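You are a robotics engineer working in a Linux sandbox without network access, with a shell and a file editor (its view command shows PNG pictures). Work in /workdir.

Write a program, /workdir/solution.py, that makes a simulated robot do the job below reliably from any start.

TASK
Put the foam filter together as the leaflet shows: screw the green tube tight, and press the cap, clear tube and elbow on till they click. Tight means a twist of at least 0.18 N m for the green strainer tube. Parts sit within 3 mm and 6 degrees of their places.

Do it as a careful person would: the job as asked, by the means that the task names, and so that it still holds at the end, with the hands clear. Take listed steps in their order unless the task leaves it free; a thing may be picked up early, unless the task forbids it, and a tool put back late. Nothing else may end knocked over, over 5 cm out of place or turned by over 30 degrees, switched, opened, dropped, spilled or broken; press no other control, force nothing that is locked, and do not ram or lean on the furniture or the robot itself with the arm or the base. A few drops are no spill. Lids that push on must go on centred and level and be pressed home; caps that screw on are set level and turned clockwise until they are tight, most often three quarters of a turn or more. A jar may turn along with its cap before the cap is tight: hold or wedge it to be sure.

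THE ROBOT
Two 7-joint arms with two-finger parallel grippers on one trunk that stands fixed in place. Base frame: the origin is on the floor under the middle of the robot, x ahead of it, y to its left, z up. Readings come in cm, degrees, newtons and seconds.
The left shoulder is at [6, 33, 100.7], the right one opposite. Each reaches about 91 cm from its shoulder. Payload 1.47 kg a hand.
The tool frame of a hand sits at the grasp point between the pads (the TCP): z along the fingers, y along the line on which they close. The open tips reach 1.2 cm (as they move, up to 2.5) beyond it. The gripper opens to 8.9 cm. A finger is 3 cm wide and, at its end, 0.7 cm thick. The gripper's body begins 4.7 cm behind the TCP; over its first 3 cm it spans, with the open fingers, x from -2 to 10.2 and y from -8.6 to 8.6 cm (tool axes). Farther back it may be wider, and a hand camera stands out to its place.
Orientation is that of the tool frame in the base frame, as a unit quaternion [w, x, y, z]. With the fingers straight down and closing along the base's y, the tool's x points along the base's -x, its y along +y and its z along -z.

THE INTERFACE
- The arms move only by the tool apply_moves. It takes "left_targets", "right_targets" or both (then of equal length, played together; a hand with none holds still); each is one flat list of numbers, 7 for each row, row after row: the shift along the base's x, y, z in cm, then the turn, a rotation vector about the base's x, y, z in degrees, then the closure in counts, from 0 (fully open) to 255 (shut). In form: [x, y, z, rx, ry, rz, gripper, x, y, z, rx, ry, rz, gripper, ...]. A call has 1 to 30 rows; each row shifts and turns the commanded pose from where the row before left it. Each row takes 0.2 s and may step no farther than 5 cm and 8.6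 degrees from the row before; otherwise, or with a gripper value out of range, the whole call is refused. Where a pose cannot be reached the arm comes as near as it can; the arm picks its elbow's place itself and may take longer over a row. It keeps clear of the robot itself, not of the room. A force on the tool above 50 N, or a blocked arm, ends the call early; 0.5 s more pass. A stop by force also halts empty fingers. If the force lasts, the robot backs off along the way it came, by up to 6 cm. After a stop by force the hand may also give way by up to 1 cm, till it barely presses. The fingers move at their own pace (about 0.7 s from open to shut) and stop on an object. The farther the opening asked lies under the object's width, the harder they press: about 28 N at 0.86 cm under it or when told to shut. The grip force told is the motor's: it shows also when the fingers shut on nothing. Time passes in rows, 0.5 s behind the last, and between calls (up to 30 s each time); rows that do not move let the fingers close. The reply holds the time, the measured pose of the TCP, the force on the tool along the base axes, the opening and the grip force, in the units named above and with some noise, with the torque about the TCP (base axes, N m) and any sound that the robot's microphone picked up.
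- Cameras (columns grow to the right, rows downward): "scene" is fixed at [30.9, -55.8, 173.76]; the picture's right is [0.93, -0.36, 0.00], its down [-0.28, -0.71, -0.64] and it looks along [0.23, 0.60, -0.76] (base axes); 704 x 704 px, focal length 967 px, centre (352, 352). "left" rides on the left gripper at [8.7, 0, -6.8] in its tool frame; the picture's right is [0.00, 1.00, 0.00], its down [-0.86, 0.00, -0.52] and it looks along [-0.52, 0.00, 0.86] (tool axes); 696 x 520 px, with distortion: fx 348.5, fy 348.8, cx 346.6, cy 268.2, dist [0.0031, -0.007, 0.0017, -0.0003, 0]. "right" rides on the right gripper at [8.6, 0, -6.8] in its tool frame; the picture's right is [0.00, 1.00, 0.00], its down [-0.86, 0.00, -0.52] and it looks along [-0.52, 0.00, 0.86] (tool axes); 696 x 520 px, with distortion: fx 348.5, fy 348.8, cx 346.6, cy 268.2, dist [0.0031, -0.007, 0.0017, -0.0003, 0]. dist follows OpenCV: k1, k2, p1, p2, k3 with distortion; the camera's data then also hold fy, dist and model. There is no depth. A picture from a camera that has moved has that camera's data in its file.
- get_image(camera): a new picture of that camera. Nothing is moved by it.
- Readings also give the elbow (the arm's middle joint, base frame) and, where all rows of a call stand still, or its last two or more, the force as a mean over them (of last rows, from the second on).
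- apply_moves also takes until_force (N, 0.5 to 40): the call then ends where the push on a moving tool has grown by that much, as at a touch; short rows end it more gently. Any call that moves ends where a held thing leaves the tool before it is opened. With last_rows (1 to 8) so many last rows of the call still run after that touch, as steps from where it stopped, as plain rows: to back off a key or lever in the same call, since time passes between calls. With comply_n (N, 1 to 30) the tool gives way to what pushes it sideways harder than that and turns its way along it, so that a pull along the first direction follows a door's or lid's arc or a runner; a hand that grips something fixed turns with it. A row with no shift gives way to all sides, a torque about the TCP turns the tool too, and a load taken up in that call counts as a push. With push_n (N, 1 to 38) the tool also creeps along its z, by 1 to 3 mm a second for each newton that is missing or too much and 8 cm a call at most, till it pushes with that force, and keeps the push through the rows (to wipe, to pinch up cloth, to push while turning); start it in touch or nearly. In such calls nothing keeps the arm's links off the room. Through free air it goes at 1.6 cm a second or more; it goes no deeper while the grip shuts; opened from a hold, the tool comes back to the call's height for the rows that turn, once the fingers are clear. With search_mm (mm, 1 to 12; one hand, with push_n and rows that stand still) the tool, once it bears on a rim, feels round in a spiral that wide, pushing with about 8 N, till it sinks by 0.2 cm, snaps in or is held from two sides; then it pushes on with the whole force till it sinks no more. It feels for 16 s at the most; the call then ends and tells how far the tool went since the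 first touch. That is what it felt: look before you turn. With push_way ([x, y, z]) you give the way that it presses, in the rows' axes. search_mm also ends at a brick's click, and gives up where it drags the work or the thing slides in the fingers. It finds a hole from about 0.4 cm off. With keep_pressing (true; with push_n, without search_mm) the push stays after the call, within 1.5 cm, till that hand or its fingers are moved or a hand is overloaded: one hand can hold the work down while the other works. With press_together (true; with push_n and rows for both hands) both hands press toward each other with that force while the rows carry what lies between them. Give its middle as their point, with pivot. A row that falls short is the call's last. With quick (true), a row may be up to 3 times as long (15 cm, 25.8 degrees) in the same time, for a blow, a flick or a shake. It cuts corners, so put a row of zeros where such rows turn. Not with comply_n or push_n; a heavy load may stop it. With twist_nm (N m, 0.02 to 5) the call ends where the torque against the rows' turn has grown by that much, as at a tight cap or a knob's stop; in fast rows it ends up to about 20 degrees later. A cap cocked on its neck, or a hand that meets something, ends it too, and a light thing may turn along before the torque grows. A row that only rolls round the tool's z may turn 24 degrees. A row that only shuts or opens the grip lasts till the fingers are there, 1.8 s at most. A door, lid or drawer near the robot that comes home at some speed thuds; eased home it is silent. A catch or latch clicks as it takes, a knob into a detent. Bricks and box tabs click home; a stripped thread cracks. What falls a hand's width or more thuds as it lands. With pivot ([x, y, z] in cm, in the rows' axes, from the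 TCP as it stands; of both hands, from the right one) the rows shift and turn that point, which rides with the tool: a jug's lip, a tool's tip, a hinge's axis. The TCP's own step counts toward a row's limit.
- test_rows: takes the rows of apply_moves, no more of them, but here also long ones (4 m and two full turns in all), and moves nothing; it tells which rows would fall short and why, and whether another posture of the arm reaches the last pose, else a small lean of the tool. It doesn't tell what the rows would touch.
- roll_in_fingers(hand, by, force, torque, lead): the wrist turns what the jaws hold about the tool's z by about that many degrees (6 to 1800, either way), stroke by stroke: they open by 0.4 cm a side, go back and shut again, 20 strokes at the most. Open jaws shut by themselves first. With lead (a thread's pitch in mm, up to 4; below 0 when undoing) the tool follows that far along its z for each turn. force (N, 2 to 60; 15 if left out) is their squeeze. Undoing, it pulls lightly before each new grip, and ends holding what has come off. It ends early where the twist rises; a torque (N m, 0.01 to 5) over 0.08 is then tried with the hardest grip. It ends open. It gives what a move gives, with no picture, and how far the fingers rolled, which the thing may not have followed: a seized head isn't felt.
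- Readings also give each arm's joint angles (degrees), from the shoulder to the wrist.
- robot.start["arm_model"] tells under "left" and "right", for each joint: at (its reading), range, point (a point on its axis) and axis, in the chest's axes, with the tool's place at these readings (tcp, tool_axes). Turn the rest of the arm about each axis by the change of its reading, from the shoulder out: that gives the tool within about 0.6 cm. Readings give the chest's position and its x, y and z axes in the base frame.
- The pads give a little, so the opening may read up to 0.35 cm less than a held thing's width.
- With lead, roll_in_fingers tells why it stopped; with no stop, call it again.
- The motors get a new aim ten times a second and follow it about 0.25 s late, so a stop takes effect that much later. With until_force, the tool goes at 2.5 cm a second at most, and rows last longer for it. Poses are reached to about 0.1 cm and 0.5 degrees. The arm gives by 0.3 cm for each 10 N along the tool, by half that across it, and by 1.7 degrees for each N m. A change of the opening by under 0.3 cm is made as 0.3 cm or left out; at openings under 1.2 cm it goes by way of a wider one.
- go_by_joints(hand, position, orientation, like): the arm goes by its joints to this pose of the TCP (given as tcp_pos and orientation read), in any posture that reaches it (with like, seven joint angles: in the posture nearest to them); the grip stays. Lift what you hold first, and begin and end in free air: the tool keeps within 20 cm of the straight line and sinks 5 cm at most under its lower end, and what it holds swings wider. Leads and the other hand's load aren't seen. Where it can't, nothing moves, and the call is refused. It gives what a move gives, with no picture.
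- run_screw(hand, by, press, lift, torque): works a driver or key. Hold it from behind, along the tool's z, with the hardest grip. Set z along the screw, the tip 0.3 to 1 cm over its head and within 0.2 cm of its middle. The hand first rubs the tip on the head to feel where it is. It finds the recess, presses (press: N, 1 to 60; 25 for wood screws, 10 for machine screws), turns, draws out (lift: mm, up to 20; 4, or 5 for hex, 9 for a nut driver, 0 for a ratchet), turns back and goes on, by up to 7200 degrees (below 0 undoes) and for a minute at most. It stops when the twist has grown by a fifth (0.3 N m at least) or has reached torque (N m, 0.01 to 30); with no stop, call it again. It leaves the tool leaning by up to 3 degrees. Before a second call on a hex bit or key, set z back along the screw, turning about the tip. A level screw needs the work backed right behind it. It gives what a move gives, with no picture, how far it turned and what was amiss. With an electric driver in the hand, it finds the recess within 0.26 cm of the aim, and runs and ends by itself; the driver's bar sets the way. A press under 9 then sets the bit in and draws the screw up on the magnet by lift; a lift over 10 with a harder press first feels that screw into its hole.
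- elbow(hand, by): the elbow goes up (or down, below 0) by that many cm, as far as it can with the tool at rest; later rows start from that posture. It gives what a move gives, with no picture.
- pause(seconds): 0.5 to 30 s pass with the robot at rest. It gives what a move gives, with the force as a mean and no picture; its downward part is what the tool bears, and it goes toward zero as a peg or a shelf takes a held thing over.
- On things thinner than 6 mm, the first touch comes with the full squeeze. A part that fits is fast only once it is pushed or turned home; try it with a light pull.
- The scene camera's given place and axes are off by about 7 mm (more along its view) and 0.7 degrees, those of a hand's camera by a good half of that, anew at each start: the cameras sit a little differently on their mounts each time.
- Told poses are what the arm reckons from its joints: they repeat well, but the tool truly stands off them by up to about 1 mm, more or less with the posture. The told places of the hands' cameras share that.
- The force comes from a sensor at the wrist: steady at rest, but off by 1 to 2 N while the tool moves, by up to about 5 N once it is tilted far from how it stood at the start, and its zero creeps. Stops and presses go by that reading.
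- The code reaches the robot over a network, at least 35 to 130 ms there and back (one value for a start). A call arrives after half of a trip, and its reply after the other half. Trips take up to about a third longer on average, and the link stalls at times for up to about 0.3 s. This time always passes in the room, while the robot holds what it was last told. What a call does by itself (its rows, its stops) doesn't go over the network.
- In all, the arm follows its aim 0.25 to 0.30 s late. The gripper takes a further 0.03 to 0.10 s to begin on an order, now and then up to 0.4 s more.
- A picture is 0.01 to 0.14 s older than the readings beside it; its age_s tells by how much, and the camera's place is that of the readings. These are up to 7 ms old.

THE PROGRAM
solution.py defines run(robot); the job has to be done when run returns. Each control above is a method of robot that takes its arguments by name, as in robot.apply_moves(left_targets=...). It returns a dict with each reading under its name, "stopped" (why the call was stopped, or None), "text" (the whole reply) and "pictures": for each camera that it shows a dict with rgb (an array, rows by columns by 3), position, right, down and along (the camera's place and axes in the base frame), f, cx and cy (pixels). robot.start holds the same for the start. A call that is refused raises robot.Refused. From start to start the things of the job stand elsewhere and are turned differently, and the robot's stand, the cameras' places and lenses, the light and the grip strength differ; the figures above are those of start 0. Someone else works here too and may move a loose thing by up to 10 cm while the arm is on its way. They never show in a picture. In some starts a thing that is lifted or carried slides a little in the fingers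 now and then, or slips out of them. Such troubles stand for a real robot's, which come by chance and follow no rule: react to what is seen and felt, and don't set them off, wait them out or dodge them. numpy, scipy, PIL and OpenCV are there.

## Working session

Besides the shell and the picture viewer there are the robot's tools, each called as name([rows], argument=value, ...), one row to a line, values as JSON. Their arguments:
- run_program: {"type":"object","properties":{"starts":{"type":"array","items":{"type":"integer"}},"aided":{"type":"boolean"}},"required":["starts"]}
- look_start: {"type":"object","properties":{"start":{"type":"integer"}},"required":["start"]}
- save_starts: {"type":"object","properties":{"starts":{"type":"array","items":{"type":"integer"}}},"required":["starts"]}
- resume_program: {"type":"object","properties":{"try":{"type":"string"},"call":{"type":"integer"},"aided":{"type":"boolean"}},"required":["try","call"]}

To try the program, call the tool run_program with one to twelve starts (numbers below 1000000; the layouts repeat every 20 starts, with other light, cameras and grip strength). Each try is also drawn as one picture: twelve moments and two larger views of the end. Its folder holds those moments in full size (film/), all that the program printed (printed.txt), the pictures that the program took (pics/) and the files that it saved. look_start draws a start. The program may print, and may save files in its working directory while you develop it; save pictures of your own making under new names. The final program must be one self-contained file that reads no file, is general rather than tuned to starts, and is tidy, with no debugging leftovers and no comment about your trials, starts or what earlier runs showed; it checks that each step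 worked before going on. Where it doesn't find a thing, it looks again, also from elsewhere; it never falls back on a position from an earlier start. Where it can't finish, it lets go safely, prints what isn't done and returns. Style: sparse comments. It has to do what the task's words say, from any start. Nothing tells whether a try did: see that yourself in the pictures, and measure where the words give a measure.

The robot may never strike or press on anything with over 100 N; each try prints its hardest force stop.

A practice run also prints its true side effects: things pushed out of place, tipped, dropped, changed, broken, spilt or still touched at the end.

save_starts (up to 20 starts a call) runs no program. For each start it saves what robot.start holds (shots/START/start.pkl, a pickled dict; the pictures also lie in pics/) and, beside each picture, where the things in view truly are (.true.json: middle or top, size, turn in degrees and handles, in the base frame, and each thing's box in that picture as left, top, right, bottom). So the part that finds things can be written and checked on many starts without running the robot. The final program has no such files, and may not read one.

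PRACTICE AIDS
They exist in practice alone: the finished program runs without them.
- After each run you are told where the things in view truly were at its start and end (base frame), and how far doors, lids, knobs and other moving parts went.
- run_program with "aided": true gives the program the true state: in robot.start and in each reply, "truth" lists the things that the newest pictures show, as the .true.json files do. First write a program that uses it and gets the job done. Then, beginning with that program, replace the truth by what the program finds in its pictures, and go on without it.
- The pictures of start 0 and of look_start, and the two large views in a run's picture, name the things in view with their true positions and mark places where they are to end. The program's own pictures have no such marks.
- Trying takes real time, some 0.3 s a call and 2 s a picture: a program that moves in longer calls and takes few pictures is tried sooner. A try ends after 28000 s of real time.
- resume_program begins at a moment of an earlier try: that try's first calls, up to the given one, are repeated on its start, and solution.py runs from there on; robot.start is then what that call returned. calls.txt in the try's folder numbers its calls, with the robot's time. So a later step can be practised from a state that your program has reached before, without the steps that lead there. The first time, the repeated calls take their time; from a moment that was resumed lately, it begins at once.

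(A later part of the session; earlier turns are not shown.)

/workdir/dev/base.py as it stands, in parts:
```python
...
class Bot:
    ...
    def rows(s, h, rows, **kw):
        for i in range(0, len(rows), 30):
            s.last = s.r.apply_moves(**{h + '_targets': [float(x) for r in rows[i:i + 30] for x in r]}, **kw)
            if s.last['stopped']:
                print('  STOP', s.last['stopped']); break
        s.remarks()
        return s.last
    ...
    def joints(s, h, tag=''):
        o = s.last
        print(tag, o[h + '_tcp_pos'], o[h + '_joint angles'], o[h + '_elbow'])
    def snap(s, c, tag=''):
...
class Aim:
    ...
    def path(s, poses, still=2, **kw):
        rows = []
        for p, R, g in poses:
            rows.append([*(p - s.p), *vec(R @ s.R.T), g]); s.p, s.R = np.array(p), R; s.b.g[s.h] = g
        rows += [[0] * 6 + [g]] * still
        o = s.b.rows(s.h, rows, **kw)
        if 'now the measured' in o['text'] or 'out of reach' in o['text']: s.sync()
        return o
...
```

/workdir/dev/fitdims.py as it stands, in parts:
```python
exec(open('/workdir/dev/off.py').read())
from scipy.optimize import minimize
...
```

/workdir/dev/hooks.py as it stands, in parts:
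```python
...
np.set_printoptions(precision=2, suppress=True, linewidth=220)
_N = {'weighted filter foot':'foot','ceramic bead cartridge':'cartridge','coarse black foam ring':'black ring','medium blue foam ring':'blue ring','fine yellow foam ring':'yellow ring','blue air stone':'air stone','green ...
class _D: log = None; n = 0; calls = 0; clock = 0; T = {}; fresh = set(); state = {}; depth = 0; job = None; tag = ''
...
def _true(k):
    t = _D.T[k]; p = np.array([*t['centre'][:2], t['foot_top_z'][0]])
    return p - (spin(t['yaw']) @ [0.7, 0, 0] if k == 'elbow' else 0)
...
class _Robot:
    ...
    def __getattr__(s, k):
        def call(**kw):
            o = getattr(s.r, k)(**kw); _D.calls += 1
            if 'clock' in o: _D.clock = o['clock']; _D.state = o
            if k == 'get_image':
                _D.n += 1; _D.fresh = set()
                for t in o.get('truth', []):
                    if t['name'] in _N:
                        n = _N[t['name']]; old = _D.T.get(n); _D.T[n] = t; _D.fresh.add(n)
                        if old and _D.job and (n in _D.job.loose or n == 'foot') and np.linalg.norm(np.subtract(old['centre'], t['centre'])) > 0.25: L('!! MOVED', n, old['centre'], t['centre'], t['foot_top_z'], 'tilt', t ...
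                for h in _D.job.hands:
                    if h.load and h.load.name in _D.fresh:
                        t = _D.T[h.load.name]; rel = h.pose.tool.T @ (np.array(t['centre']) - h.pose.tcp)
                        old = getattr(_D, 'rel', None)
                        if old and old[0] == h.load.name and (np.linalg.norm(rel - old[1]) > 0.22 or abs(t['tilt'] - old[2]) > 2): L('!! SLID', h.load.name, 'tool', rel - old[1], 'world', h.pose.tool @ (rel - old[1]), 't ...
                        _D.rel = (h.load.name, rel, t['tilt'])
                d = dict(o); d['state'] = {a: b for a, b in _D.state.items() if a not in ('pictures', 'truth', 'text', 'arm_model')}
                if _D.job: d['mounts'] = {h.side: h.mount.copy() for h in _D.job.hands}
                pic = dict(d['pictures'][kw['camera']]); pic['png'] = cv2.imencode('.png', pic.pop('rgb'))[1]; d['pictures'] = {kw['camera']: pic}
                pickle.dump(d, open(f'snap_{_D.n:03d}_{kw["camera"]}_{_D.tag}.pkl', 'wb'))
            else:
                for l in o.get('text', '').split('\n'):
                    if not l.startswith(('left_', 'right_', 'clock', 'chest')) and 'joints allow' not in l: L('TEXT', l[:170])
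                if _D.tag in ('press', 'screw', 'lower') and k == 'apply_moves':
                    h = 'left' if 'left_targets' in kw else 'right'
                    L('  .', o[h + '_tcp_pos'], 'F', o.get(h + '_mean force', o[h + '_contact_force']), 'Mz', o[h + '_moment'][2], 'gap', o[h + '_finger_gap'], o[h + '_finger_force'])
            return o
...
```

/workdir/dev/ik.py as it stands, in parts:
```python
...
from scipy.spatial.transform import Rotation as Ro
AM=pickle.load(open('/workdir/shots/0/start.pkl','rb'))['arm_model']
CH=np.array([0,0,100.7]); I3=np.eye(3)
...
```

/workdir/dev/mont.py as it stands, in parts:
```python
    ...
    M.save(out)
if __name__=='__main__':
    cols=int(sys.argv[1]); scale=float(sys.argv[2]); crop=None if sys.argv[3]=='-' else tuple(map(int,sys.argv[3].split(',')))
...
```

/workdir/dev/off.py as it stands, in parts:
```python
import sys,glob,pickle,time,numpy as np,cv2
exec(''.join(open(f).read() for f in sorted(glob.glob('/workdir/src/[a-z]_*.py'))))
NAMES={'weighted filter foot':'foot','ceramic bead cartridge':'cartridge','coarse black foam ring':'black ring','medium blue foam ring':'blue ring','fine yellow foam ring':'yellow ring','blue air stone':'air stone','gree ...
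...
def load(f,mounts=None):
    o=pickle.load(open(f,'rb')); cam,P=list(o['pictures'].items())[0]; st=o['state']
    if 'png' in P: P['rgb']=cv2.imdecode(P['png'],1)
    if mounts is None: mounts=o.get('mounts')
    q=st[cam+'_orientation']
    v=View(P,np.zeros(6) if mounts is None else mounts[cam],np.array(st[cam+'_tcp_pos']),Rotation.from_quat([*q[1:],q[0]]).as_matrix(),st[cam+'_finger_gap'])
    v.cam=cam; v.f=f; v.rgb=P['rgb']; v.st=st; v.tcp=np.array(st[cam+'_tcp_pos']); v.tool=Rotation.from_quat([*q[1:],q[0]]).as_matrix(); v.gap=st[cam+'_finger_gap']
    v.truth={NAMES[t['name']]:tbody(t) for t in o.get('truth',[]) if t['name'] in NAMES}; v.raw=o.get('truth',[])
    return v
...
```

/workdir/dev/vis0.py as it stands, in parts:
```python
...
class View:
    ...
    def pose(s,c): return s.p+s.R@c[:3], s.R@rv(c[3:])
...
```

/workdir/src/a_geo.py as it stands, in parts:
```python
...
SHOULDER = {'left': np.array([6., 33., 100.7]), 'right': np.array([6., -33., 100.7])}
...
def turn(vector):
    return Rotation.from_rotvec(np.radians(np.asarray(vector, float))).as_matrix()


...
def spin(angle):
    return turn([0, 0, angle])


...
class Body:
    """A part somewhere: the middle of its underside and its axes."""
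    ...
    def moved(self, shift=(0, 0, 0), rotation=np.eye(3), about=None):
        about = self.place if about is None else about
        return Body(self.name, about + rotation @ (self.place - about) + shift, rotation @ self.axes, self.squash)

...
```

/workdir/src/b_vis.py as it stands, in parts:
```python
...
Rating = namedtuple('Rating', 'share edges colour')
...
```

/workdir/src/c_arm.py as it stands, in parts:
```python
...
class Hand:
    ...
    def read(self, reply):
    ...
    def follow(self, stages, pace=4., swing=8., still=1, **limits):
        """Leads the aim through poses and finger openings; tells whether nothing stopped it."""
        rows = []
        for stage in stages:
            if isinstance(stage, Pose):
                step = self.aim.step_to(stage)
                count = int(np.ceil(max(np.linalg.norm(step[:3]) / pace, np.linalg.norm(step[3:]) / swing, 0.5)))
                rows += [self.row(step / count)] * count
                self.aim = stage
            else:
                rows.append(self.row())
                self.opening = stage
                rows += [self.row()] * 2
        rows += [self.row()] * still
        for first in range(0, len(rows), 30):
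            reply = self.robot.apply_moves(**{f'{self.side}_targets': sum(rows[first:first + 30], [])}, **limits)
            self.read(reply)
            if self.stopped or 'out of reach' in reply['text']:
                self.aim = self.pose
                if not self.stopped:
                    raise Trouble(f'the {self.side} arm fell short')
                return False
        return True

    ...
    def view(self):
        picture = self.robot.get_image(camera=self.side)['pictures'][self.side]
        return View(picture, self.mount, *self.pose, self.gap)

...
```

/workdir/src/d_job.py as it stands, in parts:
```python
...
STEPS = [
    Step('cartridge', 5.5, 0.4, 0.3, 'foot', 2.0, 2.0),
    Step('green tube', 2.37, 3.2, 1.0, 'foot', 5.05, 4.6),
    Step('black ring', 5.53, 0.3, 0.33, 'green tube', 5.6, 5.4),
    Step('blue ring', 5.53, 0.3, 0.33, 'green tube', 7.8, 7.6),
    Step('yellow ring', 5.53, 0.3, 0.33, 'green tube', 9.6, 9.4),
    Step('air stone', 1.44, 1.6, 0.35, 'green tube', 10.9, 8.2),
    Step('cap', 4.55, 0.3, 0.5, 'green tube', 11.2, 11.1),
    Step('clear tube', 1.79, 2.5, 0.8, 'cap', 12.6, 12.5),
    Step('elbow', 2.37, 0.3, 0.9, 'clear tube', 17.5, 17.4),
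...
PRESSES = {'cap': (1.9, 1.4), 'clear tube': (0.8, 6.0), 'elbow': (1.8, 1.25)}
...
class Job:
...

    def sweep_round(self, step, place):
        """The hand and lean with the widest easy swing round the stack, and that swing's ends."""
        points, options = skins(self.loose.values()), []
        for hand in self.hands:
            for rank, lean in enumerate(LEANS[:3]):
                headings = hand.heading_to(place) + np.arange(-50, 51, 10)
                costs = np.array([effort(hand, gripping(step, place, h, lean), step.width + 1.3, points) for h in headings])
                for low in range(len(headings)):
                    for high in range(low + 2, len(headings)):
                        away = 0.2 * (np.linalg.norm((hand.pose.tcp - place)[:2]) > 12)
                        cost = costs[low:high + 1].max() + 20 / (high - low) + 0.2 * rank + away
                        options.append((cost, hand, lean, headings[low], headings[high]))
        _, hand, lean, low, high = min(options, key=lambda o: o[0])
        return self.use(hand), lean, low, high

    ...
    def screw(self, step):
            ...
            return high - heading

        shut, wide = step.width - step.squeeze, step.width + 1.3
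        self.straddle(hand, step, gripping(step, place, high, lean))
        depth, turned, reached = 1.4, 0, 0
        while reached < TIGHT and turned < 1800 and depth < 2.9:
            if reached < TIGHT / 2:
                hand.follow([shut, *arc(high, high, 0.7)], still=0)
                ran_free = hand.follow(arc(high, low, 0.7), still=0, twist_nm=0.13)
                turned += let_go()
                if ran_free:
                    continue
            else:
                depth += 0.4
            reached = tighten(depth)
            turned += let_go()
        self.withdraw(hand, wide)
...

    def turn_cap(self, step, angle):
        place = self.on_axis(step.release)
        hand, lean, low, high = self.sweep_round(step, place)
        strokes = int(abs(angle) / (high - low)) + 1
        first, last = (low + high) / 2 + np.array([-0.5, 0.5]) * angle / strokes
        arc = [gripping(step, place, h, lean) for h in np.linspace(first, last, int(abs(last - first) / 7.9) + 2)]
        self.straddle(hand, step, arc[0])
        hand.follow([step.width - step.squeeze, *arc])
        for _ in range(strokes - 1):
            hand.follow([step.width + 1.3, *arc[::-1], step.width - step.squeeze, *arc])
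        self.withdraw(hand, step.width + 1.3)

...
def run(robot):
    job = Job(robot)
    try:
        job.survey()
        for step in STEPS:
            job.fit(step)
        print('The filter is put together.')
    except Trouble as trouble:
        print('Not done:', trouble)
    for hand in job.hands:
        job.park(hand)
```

```bash
cd /workdir && nproc && cat > dev/mock.py <<'E'
# kinematic mock with stubbed vision and a min-norm IK: catches python errors, shows plans and postures
import sys,glob,json,pickle,os
os.environ['OMP_NUM_THREADS']='1'; os.environ['OPENBLAS_NUM_THREADS']='1'
sys.path.insert(0,'/workdir/dev'); import ik as K
src=''.join(open(f).read() for f in sorted(glob.glob('/workdir/src/[a-z]_*.py')))
for e in filter(None,os.environ.get('SUB','').split(';;')):
    a,b=e.split('=>'); assert a in src,a; src=src.replace(a,b)
exec(src)
N={'weighted filter foot':'foot','ceramic bead cartridge':'cartridge','coarse black foam ring':'black ring','medium blue foam ring':'blue ring','fine yellow foam ring':'yellow ring','blue air stone':'air stone','green strainer tube':'green tube','black filter cap':'cap','clear lift tube':'clear tube','black outlet elbow':'elbow'}
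class Fake:
    class Refused(Exception): pass
    def __init__(s,n):
        s.start=pickle.load(open(f'/workdir/shots/{n}/start.pkl','rb')); s.o={k:v for k,v in s.start.items() if k not in('pictures','arm_model')}; s.o['text']=''; s.rows=0; s.calls=0; s.pics=0; s.turn=0; s.n=0
        s.jump=(0,); s.lim=(999,); s.sv=(9,); s.resets=0; s.elb=200; s.wide=0; s.short=0
        for h in SHOULDER: s.set(h,np.array(s.o[h+'_joint angles']))
    def set(s,h,q):
        p,R,_,pt=K.fk(h,q); s.o[h+'_joint angles']=q; s.o[h+'_tcp_pos']=p; s.o[h+'_orientation']=np.roll(Rotation.from_matrix(R).as_quat(),1); s.o[h+'_elbow']=pt[3]
    def apply_moves(s,left_targets=None,right_targets=None,**kw):
        h='left' if left_targets else 'right'; rows=np.reshape(left_targets or right_targets,(-1,7)); s.rows+=len(rows); s.calls+=1
        assert len(rows)<=30 and np.linalg.norm(rows[:,:3],axis=1).max()<=5 and np.linalg.norm(rows[:,3:6],axis=1).max()<=8.6
        q=s.o[h+'_joint angles']; p,R,_,_=K.fk(h,q); short=False
        for r in rows:
            if not r[:6].any(): continue
            q0=q; n=1+int(max(np.linalg.norm(r[:3])/2,np.linalg.norm(r[3:6])/4))
            for _ in range(n): p=p+r[:3]/n; R=turn(r[3:6]/n)@R; q=K.ik(h,q,p,R)
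            w=(cur[0].name[:5],sys._getframe(2).f_code.co_name if sys._getframe(2).f_code.co_name!='go' else sys._getframe(4).f_code.co_name,h[0],*q.round().astype(int).tolist())
            m=np.minimum(q-K.RANGE[:,0],K.RANGE[:,1]-q); err=np.linalg.norm(K.fk(h,q)[0]-p)
            s.jump=max(s.jump,(int(abs(q-q0).max()+100*(err>.3)),*w)); s.lim=min(s.lim,(int(m.min()),*w))
            if os.environ.get('FAIL') and (abs(q-q0).max()>45 or m.min()<0 or err>.3): q=q0; short=True; s.short+=1; break
            e=K.fk(h,q)[3][3]; s.elb=min(s.elb,e[2]); s.wide=max(s.wide,abs(e[1]))
        s.set(h,q); s.sv=min(s.sv,(round(K.sv(h,q),2),))
        g=8.9*(1-rows[-1,6]/255); s.o[h+'_finger_gap']=max(g,cur[0].width-.1); s.o['stopped']=None; s.o[h+'_moment']=[0,0,0]
        if 'twist_nm' in kw:
            s.turn-=rows[:,5].sum()
            if s.turn>1220: s.o['stopped']='twist'
        if s.turn>1220 and -2.5<rows[0,5]<-.5: s.o[h+'_moment']=[0,0,.3]
        s.o[h+'_contact_force']=[0,0,0]
        s.n+=1; s.o['text']=('heard: snap' if s.n%5==0 else '')+('\nout of reach' if short else '')
        return dict(s.o)
    def go_by_joints(s,hand,position,orientation,like):
        R=Rotation.from_quat(np.roll(orientation,-1)).as_matrix(); q=K.ik(hand,like,np.array(position),R,it=100)
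        for _ in range(30):
            v=np.linalg.svd(K.fk(hand,q)[2])[2][-1]; q=K.ik(hand,q+.5*v*(v@(like-q)),np.array(position),R)
        s.set(hand,q); s.resets+=1; s.home=q; s.rows+=15; s.o['text']=''; return dict(s.o)
    def test_rows(s,**kw): return {}
good=Rating(1,1,1); cur=[STEPS[0]]
def best_match(views,seeds,*a,**k): return (T[seeds[0].name] if len(seeds)>3 else seeds[0]).moved(),good
def sweep(views,poses,*a,**k): return T[poses[0].name].moved(),good
def scan(*a,**k): return 1,np.zeros(3)
def refine(*a,**k): pass
def rate(*a,**k): return good
nb=[0]
def nipple_bearing(v,c):
    return nb[0]
def V(s):
    s.robot.pics+=1; v=type('V',(),{})(); v.eye=s.pose.tcp; return v
Hand.view=V; Job.calibrate=lambda *a:None
def wrapm(name,f):
    g=getattr(Job,name)
    def w(s,*a,**k): r=g(s,*a,**k); f(s,a,r); return r
    setattr(Job,name,w)
out=[]
_fit=Job.fit
def fit(s,step): cur[0]=step; out.append('| '+step.name[:5]); _fit(s,step)
Job.fit=fit
wrapm('plan',lambda s,a,r:out.append('%s%d/%d/%d'%(r[0].side[0],r[1],r[2],r[3])))
wrapm('sweep_round',lambda s,a,r:out.append('S%s%d:%d..%d'%(r[0].side[0],*r[1:])))
wrapm('press',lambda s,a,r:out.append('P'))
wrapm('stance',lambda s,a,r:out.append('%s%d'%(r[0].side[0],r[2])) if cur[0].name in PRESSES else 0)
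wrapm('turn_cap',lambda s,a,r:nb.__setitem__(0,nb[0]+a[1]))
said=[]
print=lambda *a:said.append(' '.join(map(str,a)))
def one(n):
    global T
    T={}; rng=np.random.default_rng(n)
    for f in glob.glob(f'/workdir/shots/{n%20}/pics/*.true.json'):
        for t in json.load(open(f))['things']:
            if t['name'] in N: k=N[t['name']]; T[k]=Body(k,np.array([*t['centre'][:2],t['foot_top_z'][0]])-(k=='elbow')*np.array([.7,0,0]),spin(t['yaw']*(k=='elbow')))
    if n>=20: d=np.r_[rng.uniform(-3,3,2),0]; T={k:b.moved(d) for k,b in T.items()}
    out.clear(); said.clear(); nb[0]=rng.uniform(-180,180); r=Fake(n%20); run(r)
    return n,r.jump,r.lim,r.sv[0],r.resets,r.short,round(r.elb),round(r.wide),int(r.rows*.2+r.calls*.7),r.pics,r.home.round().astype(int).tolist(),' '.join(out),' '.join(said)
if __name__=='__main__':
    import multiprocessing as mp, builtins
    ns=list(map(int,sys.argv[1:])) or list(range(20)); R=mp.Pool().map(one,ns,1); v=os.environ.get('V','')
    for r in R:
        if v or r[1][0]>35 or r[2][0]<8 or 'put together' not in r[-1]: builtins.print(*r[:10 if v!='2' else 13],r[-1] if 'put together' not in r[-1] else '')
    builtins.print('home',R[0][10],'jumps',sorted(r[1][0] for r in R)[::-1][:10],'lims',sorted(r[2][0] for r in R)[:10],'sv',sorted(r[3] for r in R)[:6],'resets',np.mean([r[4] for r in R]),'elbow z',min(r[6] for r in R),'y',max(r[7] for r in R),'time',np.mean([r[8] for r in R]))
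E
time python3 dev/mock.py
```

```text
2
0 (57, 'elbow', 'peer', 'r', -66, -18, 70, 152, -50, -15, 62) (-40, 'elbow', 'park', 'r', -191, -1, 216, 121, -8, 19, 13) 0.02 5 0 109 52 505 79 
1 (78, 'blue ', 'put_on', 'l', 225, -1, -210, 155, 41, -7, -32) (-139, 'blue ', 'park', 'l', 304, -38, -315, 132, 39, 53, -29) 0.03 5 0 110 50 513 79 
2 (80, 'black', 'peer', 'l', -153, -13, 173, 128, 110, -6, -101) (-6, 'black', 'put_on', 'l', -157, -29, 181, 112, 83, -7, -76) 0.06 3 0 110 48 535 79 
3 (71, 'green', 'straddle', 'l', 90, 8, -64, 144, 30, -7, -14) (-15, 'cap', 'park', 'r', -157, -4, 191, 128, -9, 12, 12) 0.01 5 0 112 57 526 79 
4 (63, 'cartr', 'peer', 'l', -130, -7, 137, 139, 43, 0, -35) (-94, 'cartr', 'park', 'l', -259, -11, 270, 99, 162, -55, -165) 0.02 4 0 110 44 515 79 
5 (138, 'cap', 'put_on', 'r', 18, 75, 84, 28, 90, -63, -161) (-46, 'green', 'let_go', 'l', -194, -55, 222, 80, -3, 27, -53) 0.0 5 0 105 51 575 79 
6 (108, 'black', 'peer', 'l', 37, 3, -17, 133, 159, -6, -154) (-4, 'black', 'park', 'l', -22, 1, 23, 98, 179, -54, -179) 0.04 3 0 110 43 504 79 
7 (84, 'blue ', 'put_on', 'l', 4, 2, 2, 126, -156, -13, 151) (-4, 'blue ', 'park', 'l', 14, 1, -14, 98, -179, -54, 180) 0.03 4 0 111 56 481 77 
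8 (71, 'black', 'peer', 'l', 42, 6, -12, 138, 40, -5, -33) (17, 'air s', 'peer', 'r', -46, 7, 62, 163, 17, -28, -16) 0.01 2 0 112 50 505 79 
9 (170, 'cap', 'peer', 'r', 142, -1, -118, 144, -14, -4, 12) (-54, 'clear', 'lower', 'r', -6, 19, 45, 110, -229, -23, 227) 0.0 5 0 106 54 532 79 
10 (41, 'cartr', 'peer', 'l', 42, -4, -31, 161, 13, -16, -11) (-20, 'air s', 'lower', 'r', 195, -22, -170, 118, -32, 0, 27) 0.05 3 0 110 50 511 79 
11 (81, 'black', 'put_on', 'l', 242, 0, -243, 155, -7, -5, 6) (-87, 'black', 'put_on', 'l', 263, 0, -251, 138, 1, 12, -1) 0.01 6 0 108 57 526 79 
12 (72, 'green', 'straddle', 'l', 99, 8, -69, 145, 13, -7, 0) (-6, 'cap', 'park', 'l', 29, 1, -30, 98, 181, -54, -181) 0.01 5 0 112 55 550 79 
13 (116, 'cartr', 'peer', 'l', -7, 12, 0, 128, -113, -7, 105) (-58, 'elbow', 'put_on', 'r', 233, -6, -205, 118, 5, 27, -4) 0.01 4 0 111 43 512 79 
14 (68, 'green', 'straddle', 'r', -36, 8, 62, 143, -30, -7, 14) (-41, 'cartr', 'park', 'l', -188, -1, 216, 145, -15, -2, 15) 0.01 5 0 112 52 514 79 
15 (75, 'cartr', 'peer', 'l', 22, 15, -37, 132, -79, -15, 75) (11, 'cap', 'peer', 'r', 33, 1, -15, 170, -1, -31, 1) 0.03 3 0 109 35 493 79 
16 (66, 'cartr', 'park', 'l', 243, -1, -213, 147, 21, -6, -16) (-74, 'cartr', 'park', 'l', 249, 8, -233, 147, -37, 3, 31) 0.01 5 0 106 50 515 79 
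17 (128, 'green', 'put_on', 'r', 43, 75, -70, 26, -103, -56, 161) (-51, 'green', 'park', 'r', -29, 59, -72, -54, -86, -97, 208) 0.0 6 0 104 52 525 79 
18 (66, 'green', 'straddle', 'l', 91, 8, -63, 144, 9, -7, 4) (-8, 'clear', 'lower', 'r', 183, -24, -142, 114, -55, 10, 42) 0.02 5 0 112 56 537 79 
19 (130, 'elbow', 'put_on', 'r', 38, 70, -87, 27, -90, -68, 162) (4, 'cartr', 'put_on', 'l', -149, -31, 170, 110, 85, -2, -75) 0.0 5 0 109 45 524 79 
home [0, -25, 0, 135, 0, 43, 0] jumps [170, 138, 130, 128, 116, 108, 84, 81, 80, 78] lims [-139, -94, -87, -74, -58, -54, -51, -46, -41, -40] sv [np.float64(0.0), np.float64(0.0), np.float64(0.0), np.float64(0.0), np.float64(0.01), np.float64(0.01)] resets 4.4 elbow z 104 y 57 time 519.9
real	0m23.629s
user	0m46.180s
sys	0m0.185s
```

```bash
cd /workdir && cat > /tmp/t.py <<'E'
import sys; sys.path.insert(0,'/workdir/dev'); from ik import *
np.set_printoptions(precision=0,suppress=True,linewidth=200)
q=np.array([0,-25,0,135,0,43,0.]); p,R,_,_=fk('left',q); print(p)
q=np.array([-179,25,179,135,0,43,0.]); v0=np.array([1,0,0,0,0,0,0.])
for i in range(100):
    v=np.linalg.svd(fk('left',q)[2])[2][-1]; v*=np.sign(v@v0); v0=v; q=ik('left',q+2.5*v,p,R)
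    if i%6==0: print(q,fk('left',q)[3][3])
E
python3 /tmp/t.py
```

```text
[ 51.  33. 107.]
[-178.   25.  178.  135.   -1.   43.    1.] [ -2.  34. 129.]
[-168.   25.  169.  135.   -8.   43.    6.] [ -2.  36. 129.]
[-158.   27.  161.  135.  -14.   44.   10.] [ -1.  38. 129.]
[-149.   28.  153.  134.  -20.   45.   15.] [ -1.  40. 129.]
[-139.   31.  146.  134.  -27.   47.   20.] [ -1.  43. 128.]
[-130.   34.  139.  133.  -34.   50.   25.] [ -0.  45. 127.]
[-122.   39.  133.  132.  -42.   54.   31.] [  1.  48. 126.]
[-114.   45.  129.  131.  -49.   60.   36.] [  2.  51. 124.]
[-106.   52.  127.  130.  -56.   66.   40.] [  4.  54. 121.]
[-99.  59. 126. 130. -63.  74.  44.] [  6.  57. 118.]
[-93.  67. 126. 129. -69.  82.  47.] [  9.  59. 115.]
[-86.  75. 128. 128. -75.  91.  50.] [ 12.  60. 111.]
[-79.  83. 130. 128. -80. 100.  52.] [ 15.  60. 108.]
[-73.  90. 134. 128. -85. 109.  53.] [ 18.  60. 104.]
[-66.  97. 138. 128. -91. 118.  53.] [ 21.  58. 101.]
[-58. 103. 143. 128. -96. 127.  52.] [24. 56. 98.]
[ -50.  108.  149.  128. -102.  135.   51.] [27. 54. 96.]
```

```bash
cd /workdir && for L in "-139,31,146,134,-27,47,20" "-122,39,133,132,-42,54,31" "-106,52,127,130,-56,66,40" "58,-39,-47,132,-42,54,31" ; do for tw in "110" "0"; do echo "like $L tw $tw"; SUB="like=[0, -10, 0, 110, 0, 60, 0]=>like=[$L];;.max() > 110=>.max() > $tw" python3 dev/mock.py | tail -1 | sed 's/np.float64//g'; done; done
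```

```text
like -139,31,146,134,-27,47,20 tw 110
home [-139, 31, 146, 133, -27, 48, 20] jumps [204, 154, 148, 137, 137, 126, 124, 119, 117, 116] lims [-227, -223, -221, -177, -145, -143, -139, -130, -119, -119] sv [(0.01), (0.01), (0.01), (0.01), (0.01), (0.01)] resets 56.1 elbow z 103 y 55 time 737.8
like -139,31,146,134,-27,47,20 tw 0
home [-139, 31, 146, 133, -27, 48, 20] jumps [204, 154, 148, 137, 137, 126, 124, 121, 119, 117] lims [-227, -223, -221, -177, -145, -143, -139, -130, -119, -119] sv [(0.01), (0.01), (0.01), (0.01), (0.01), (0.01)] resets 63.8 elbow z 103 y 55 time 772.15
like -122,39,133,132,-42,54,31 tw 110
home [-121, 39, 133, 132, -41, 55, 31] jumps [196, 181, 178, 166, 156, 145, 140, 119, 115, 106] lims [-195, -134, -134, -132, -97, -94, -90, -88, -88, -77] sv [(0.0), (0.0), (0.01), (0.01), (0.01), (0.01)] resets 31.75 elbow z 104 y 59 time 620.15
like -122,39,133,132,-42,54,31 tw 0
home [-121, 39, 133, 132, -41, 55, 31] jumps [189, 178, 177, 176, 166, 145, 142, 140, 138, 136] lims [-195, -150, -146, -137, -134, -134, -132, -94, -90, -90] sv [(0.0), (0.0), (0.01), (0.01), (0.01), (0.01)] resets 63.8 elbow z 104 y 59 time 772.1
like -106,52,127,130,-56,66,40 tw 110
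home [-106, 52, 127, 130, -56, 66, 40] jumps [184, 121, 112, 99, 78, 69, 64, 56, 51, 31] lims [-154, -46, -19, -17, -17, -4, 1, 12, 15, 17] sv [(0.01), (0.01), (0.02), (0.02), (0.02), (0.03)] resets 42.35 elbow z 102 y 62 time 629.1
like -106,52,127,130,-56,66,40 tw 0
home [-106, 52, 127, 130, -56, 66, 40] jumps [184, 112, 42, 36, 35, 35, 34, 33, 33, 22] lims [-154, -138, -63, -46, -21, 14, 15, 17, 17, 17] sv [(0.01), (0.02), (0.09), (0.13), (0.16), (0.19)] resets 63.8 elbow z 103 y 62 time 771.8
like 58,-39,-47,132,-42,54,31 tw 110
home [59, -39, -47, 132, -41, 55, 31] jumps [176, 140, 128, 123, 115, 107, 101, 97, 94, 90] lims [-142, -107, -86, -78, -67, -43, -38, -38, -15, -10] sv [(0.01), (0.01), (0.01), (0.01), (0.01), (0.01)] resets 8.0 elbow z 106 y 61 time 549.0
like 58,-39,-47,132,-42,54,31 tw 0
home [59, -39, -47, 132, -41, 55, 31] jumps [189, 179, 179, 176, 167, 148, 143, 142, 140, 139] lims [-143, -142, -140, -134, -132, -112, -110, -88, -88, -81] sv [(0.0), (0.0), (0.0), (0.01), (0.01), (0.01)] resets 63.8 elbow z 104 y 59 time 772.1
```

```bash
cd /workdir && python3 - <<'E'
import cv2,numpy as np,glob
T=[cv2.resize(cv2.imread(glob.glob(f'shots/{n}/pics/*scene.png')[0]),(352,352),interpolation=cv2.INTER_AREA) for n in range(20)]
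cv2.imwrite('/tmp/m.png',np.vstack([np.hstack(T[i:i+5]) for i in range(0,20,5)]))
E
python3 - <<'E'
import pickle,numpy as np
for n in range(20):
    s=pickle.load(open(f'/workdir/shots/{n}/start.pkl','rb')); print(n,s['left_tcp_pos'],s['left_elbow'],s['right_tcp_pos'],s['right_elbow'],np.round(s['pictures']['scene']['position']))
E
```

```text
0 [40.66, 22.07, 110.14] [6.91, 46.79, 127.1] [39.9, -54.29, 104.96] [5.0, -29.69, 130.3] [ 31. -56. 174.]
1 [36.18, 14.97, 108.73] [3.5, 41.98, 128.99] [37.16, -12.52, 109.74] [4.4, -39.39, 129.69] [ 30.  67. 145.]
2 [35.81, 59.75, 109.15] [5.01, 30.52, 130.29] [34.81, -60.8, 108.24] [3.79, -31.61, 130.4] [ 25.  54. 184.]
3 [45.5, 35.62, 104.15] [3.31, 28.79, 129.99] [46.02, -4.88, 102.44] [11.21, -29.51, 129.78] [ 12.  82. 125.]
4 [44.97, 66.86, 104.24] [13.29, 38.2, 129.1] [46.68, -23.2, 100.14] [12.1, -48.31, 125.5] [  9.  76. 200.]
5 [43.91, 14.54, 102.01] [6.29, 34.3, 130.41] [41.79, -19.8, 105.79] [7.92, -45.51, 127.6] [ 46.  58. 154.]
6 [45.15, 10.16, 104.32] [8.31, 31.61, 130.29] [32.61, -62.92, 104.49] [4.0, -31.21, 130.3] [ 15. -67. 166.]
7 [38.14, 26.15, 107.88] [4.8, 51.2, 124.3] [45.98, -5.39, 102.22] [11.01, -29.69, 129.9] [ 13. 105. 159.]
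8 [46.78, 27.11, 101.03] [7.89, 44.5, 128.1] [37.55, -11.16, 110.12] [4.11, -37.19, 130.1] [ -6.  96. 209.]
9 [44.28, 13.39, 102.02] [7.0, 33.9, 130.41] [42.75, -32.0, 102.39] [3.0, -16.69, 125.41] [ -5. -96. 150.]
10 [43.58, 15.63, 100.67] [5.8, 34.8, 130.4] [38.31, -25.93, 109.21] [4.82, -50.29, 124.91] [  8.  63. 181.]
11 [55.26, 35.93, 104.14] [14.3, 47.51, 125.29] [46.23, -3.18, 100.6] [12.3, -28.92, 129.5] [ 20. 111. 158.]
12 [39.25, 24.48, 107.62] [7.4, 51.4, 124.0] [37.8, -10.16, 108.77] [4.21, -36.3, 130.2] [ -13. -114.  182.]
13 [44.86, 11.47, 103.5] [7.71, 32.31, 130.39] [40.01, -23.39, 110.33] [6.4, -48.1, 126.3] [ 33. -58. 147.]
14 [44.01, 14.34, 104.68] [6.31, 34.29, 130.39] [46.63, -30.51, 104.43] [5.8, -43.09, 128.68] [  4. -29. 203.]
15 [42.15, 19.11, 103.93] [3.3, 37.0, 130.09] [42.81, -17.68, 107.05] [8.81, -43.3, 128.5] [ 38.  34. 170.]
16 [42.83, 17.5, 101.08] [4.62, 35.8, 130.31] [43.59, -15.38, 100.76] [9.19, -40.4, 129.4] [  1. -71. 106.]
17 [39.84, 23.36, 107.08] [0.2, 39.0, 129.3] [36.92, -13.16, 107.81] [4.21, -40.3, 129.5] [ 40. -63. 134.]
18 [39.6, 23.89, 105.64] [7.31, 51.0, 124.41] [45.15, -10.26, 99.31] [8.71, -31.39, 130.3] [ -1.  -5. 204.]
19 [37.01, 12.64, 109.04] [4.4, 39.89, 129.6] [41.19, -21.06, 105.6] [7.3, -46.68, 127.1] [ 45. -46. 157.]
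```

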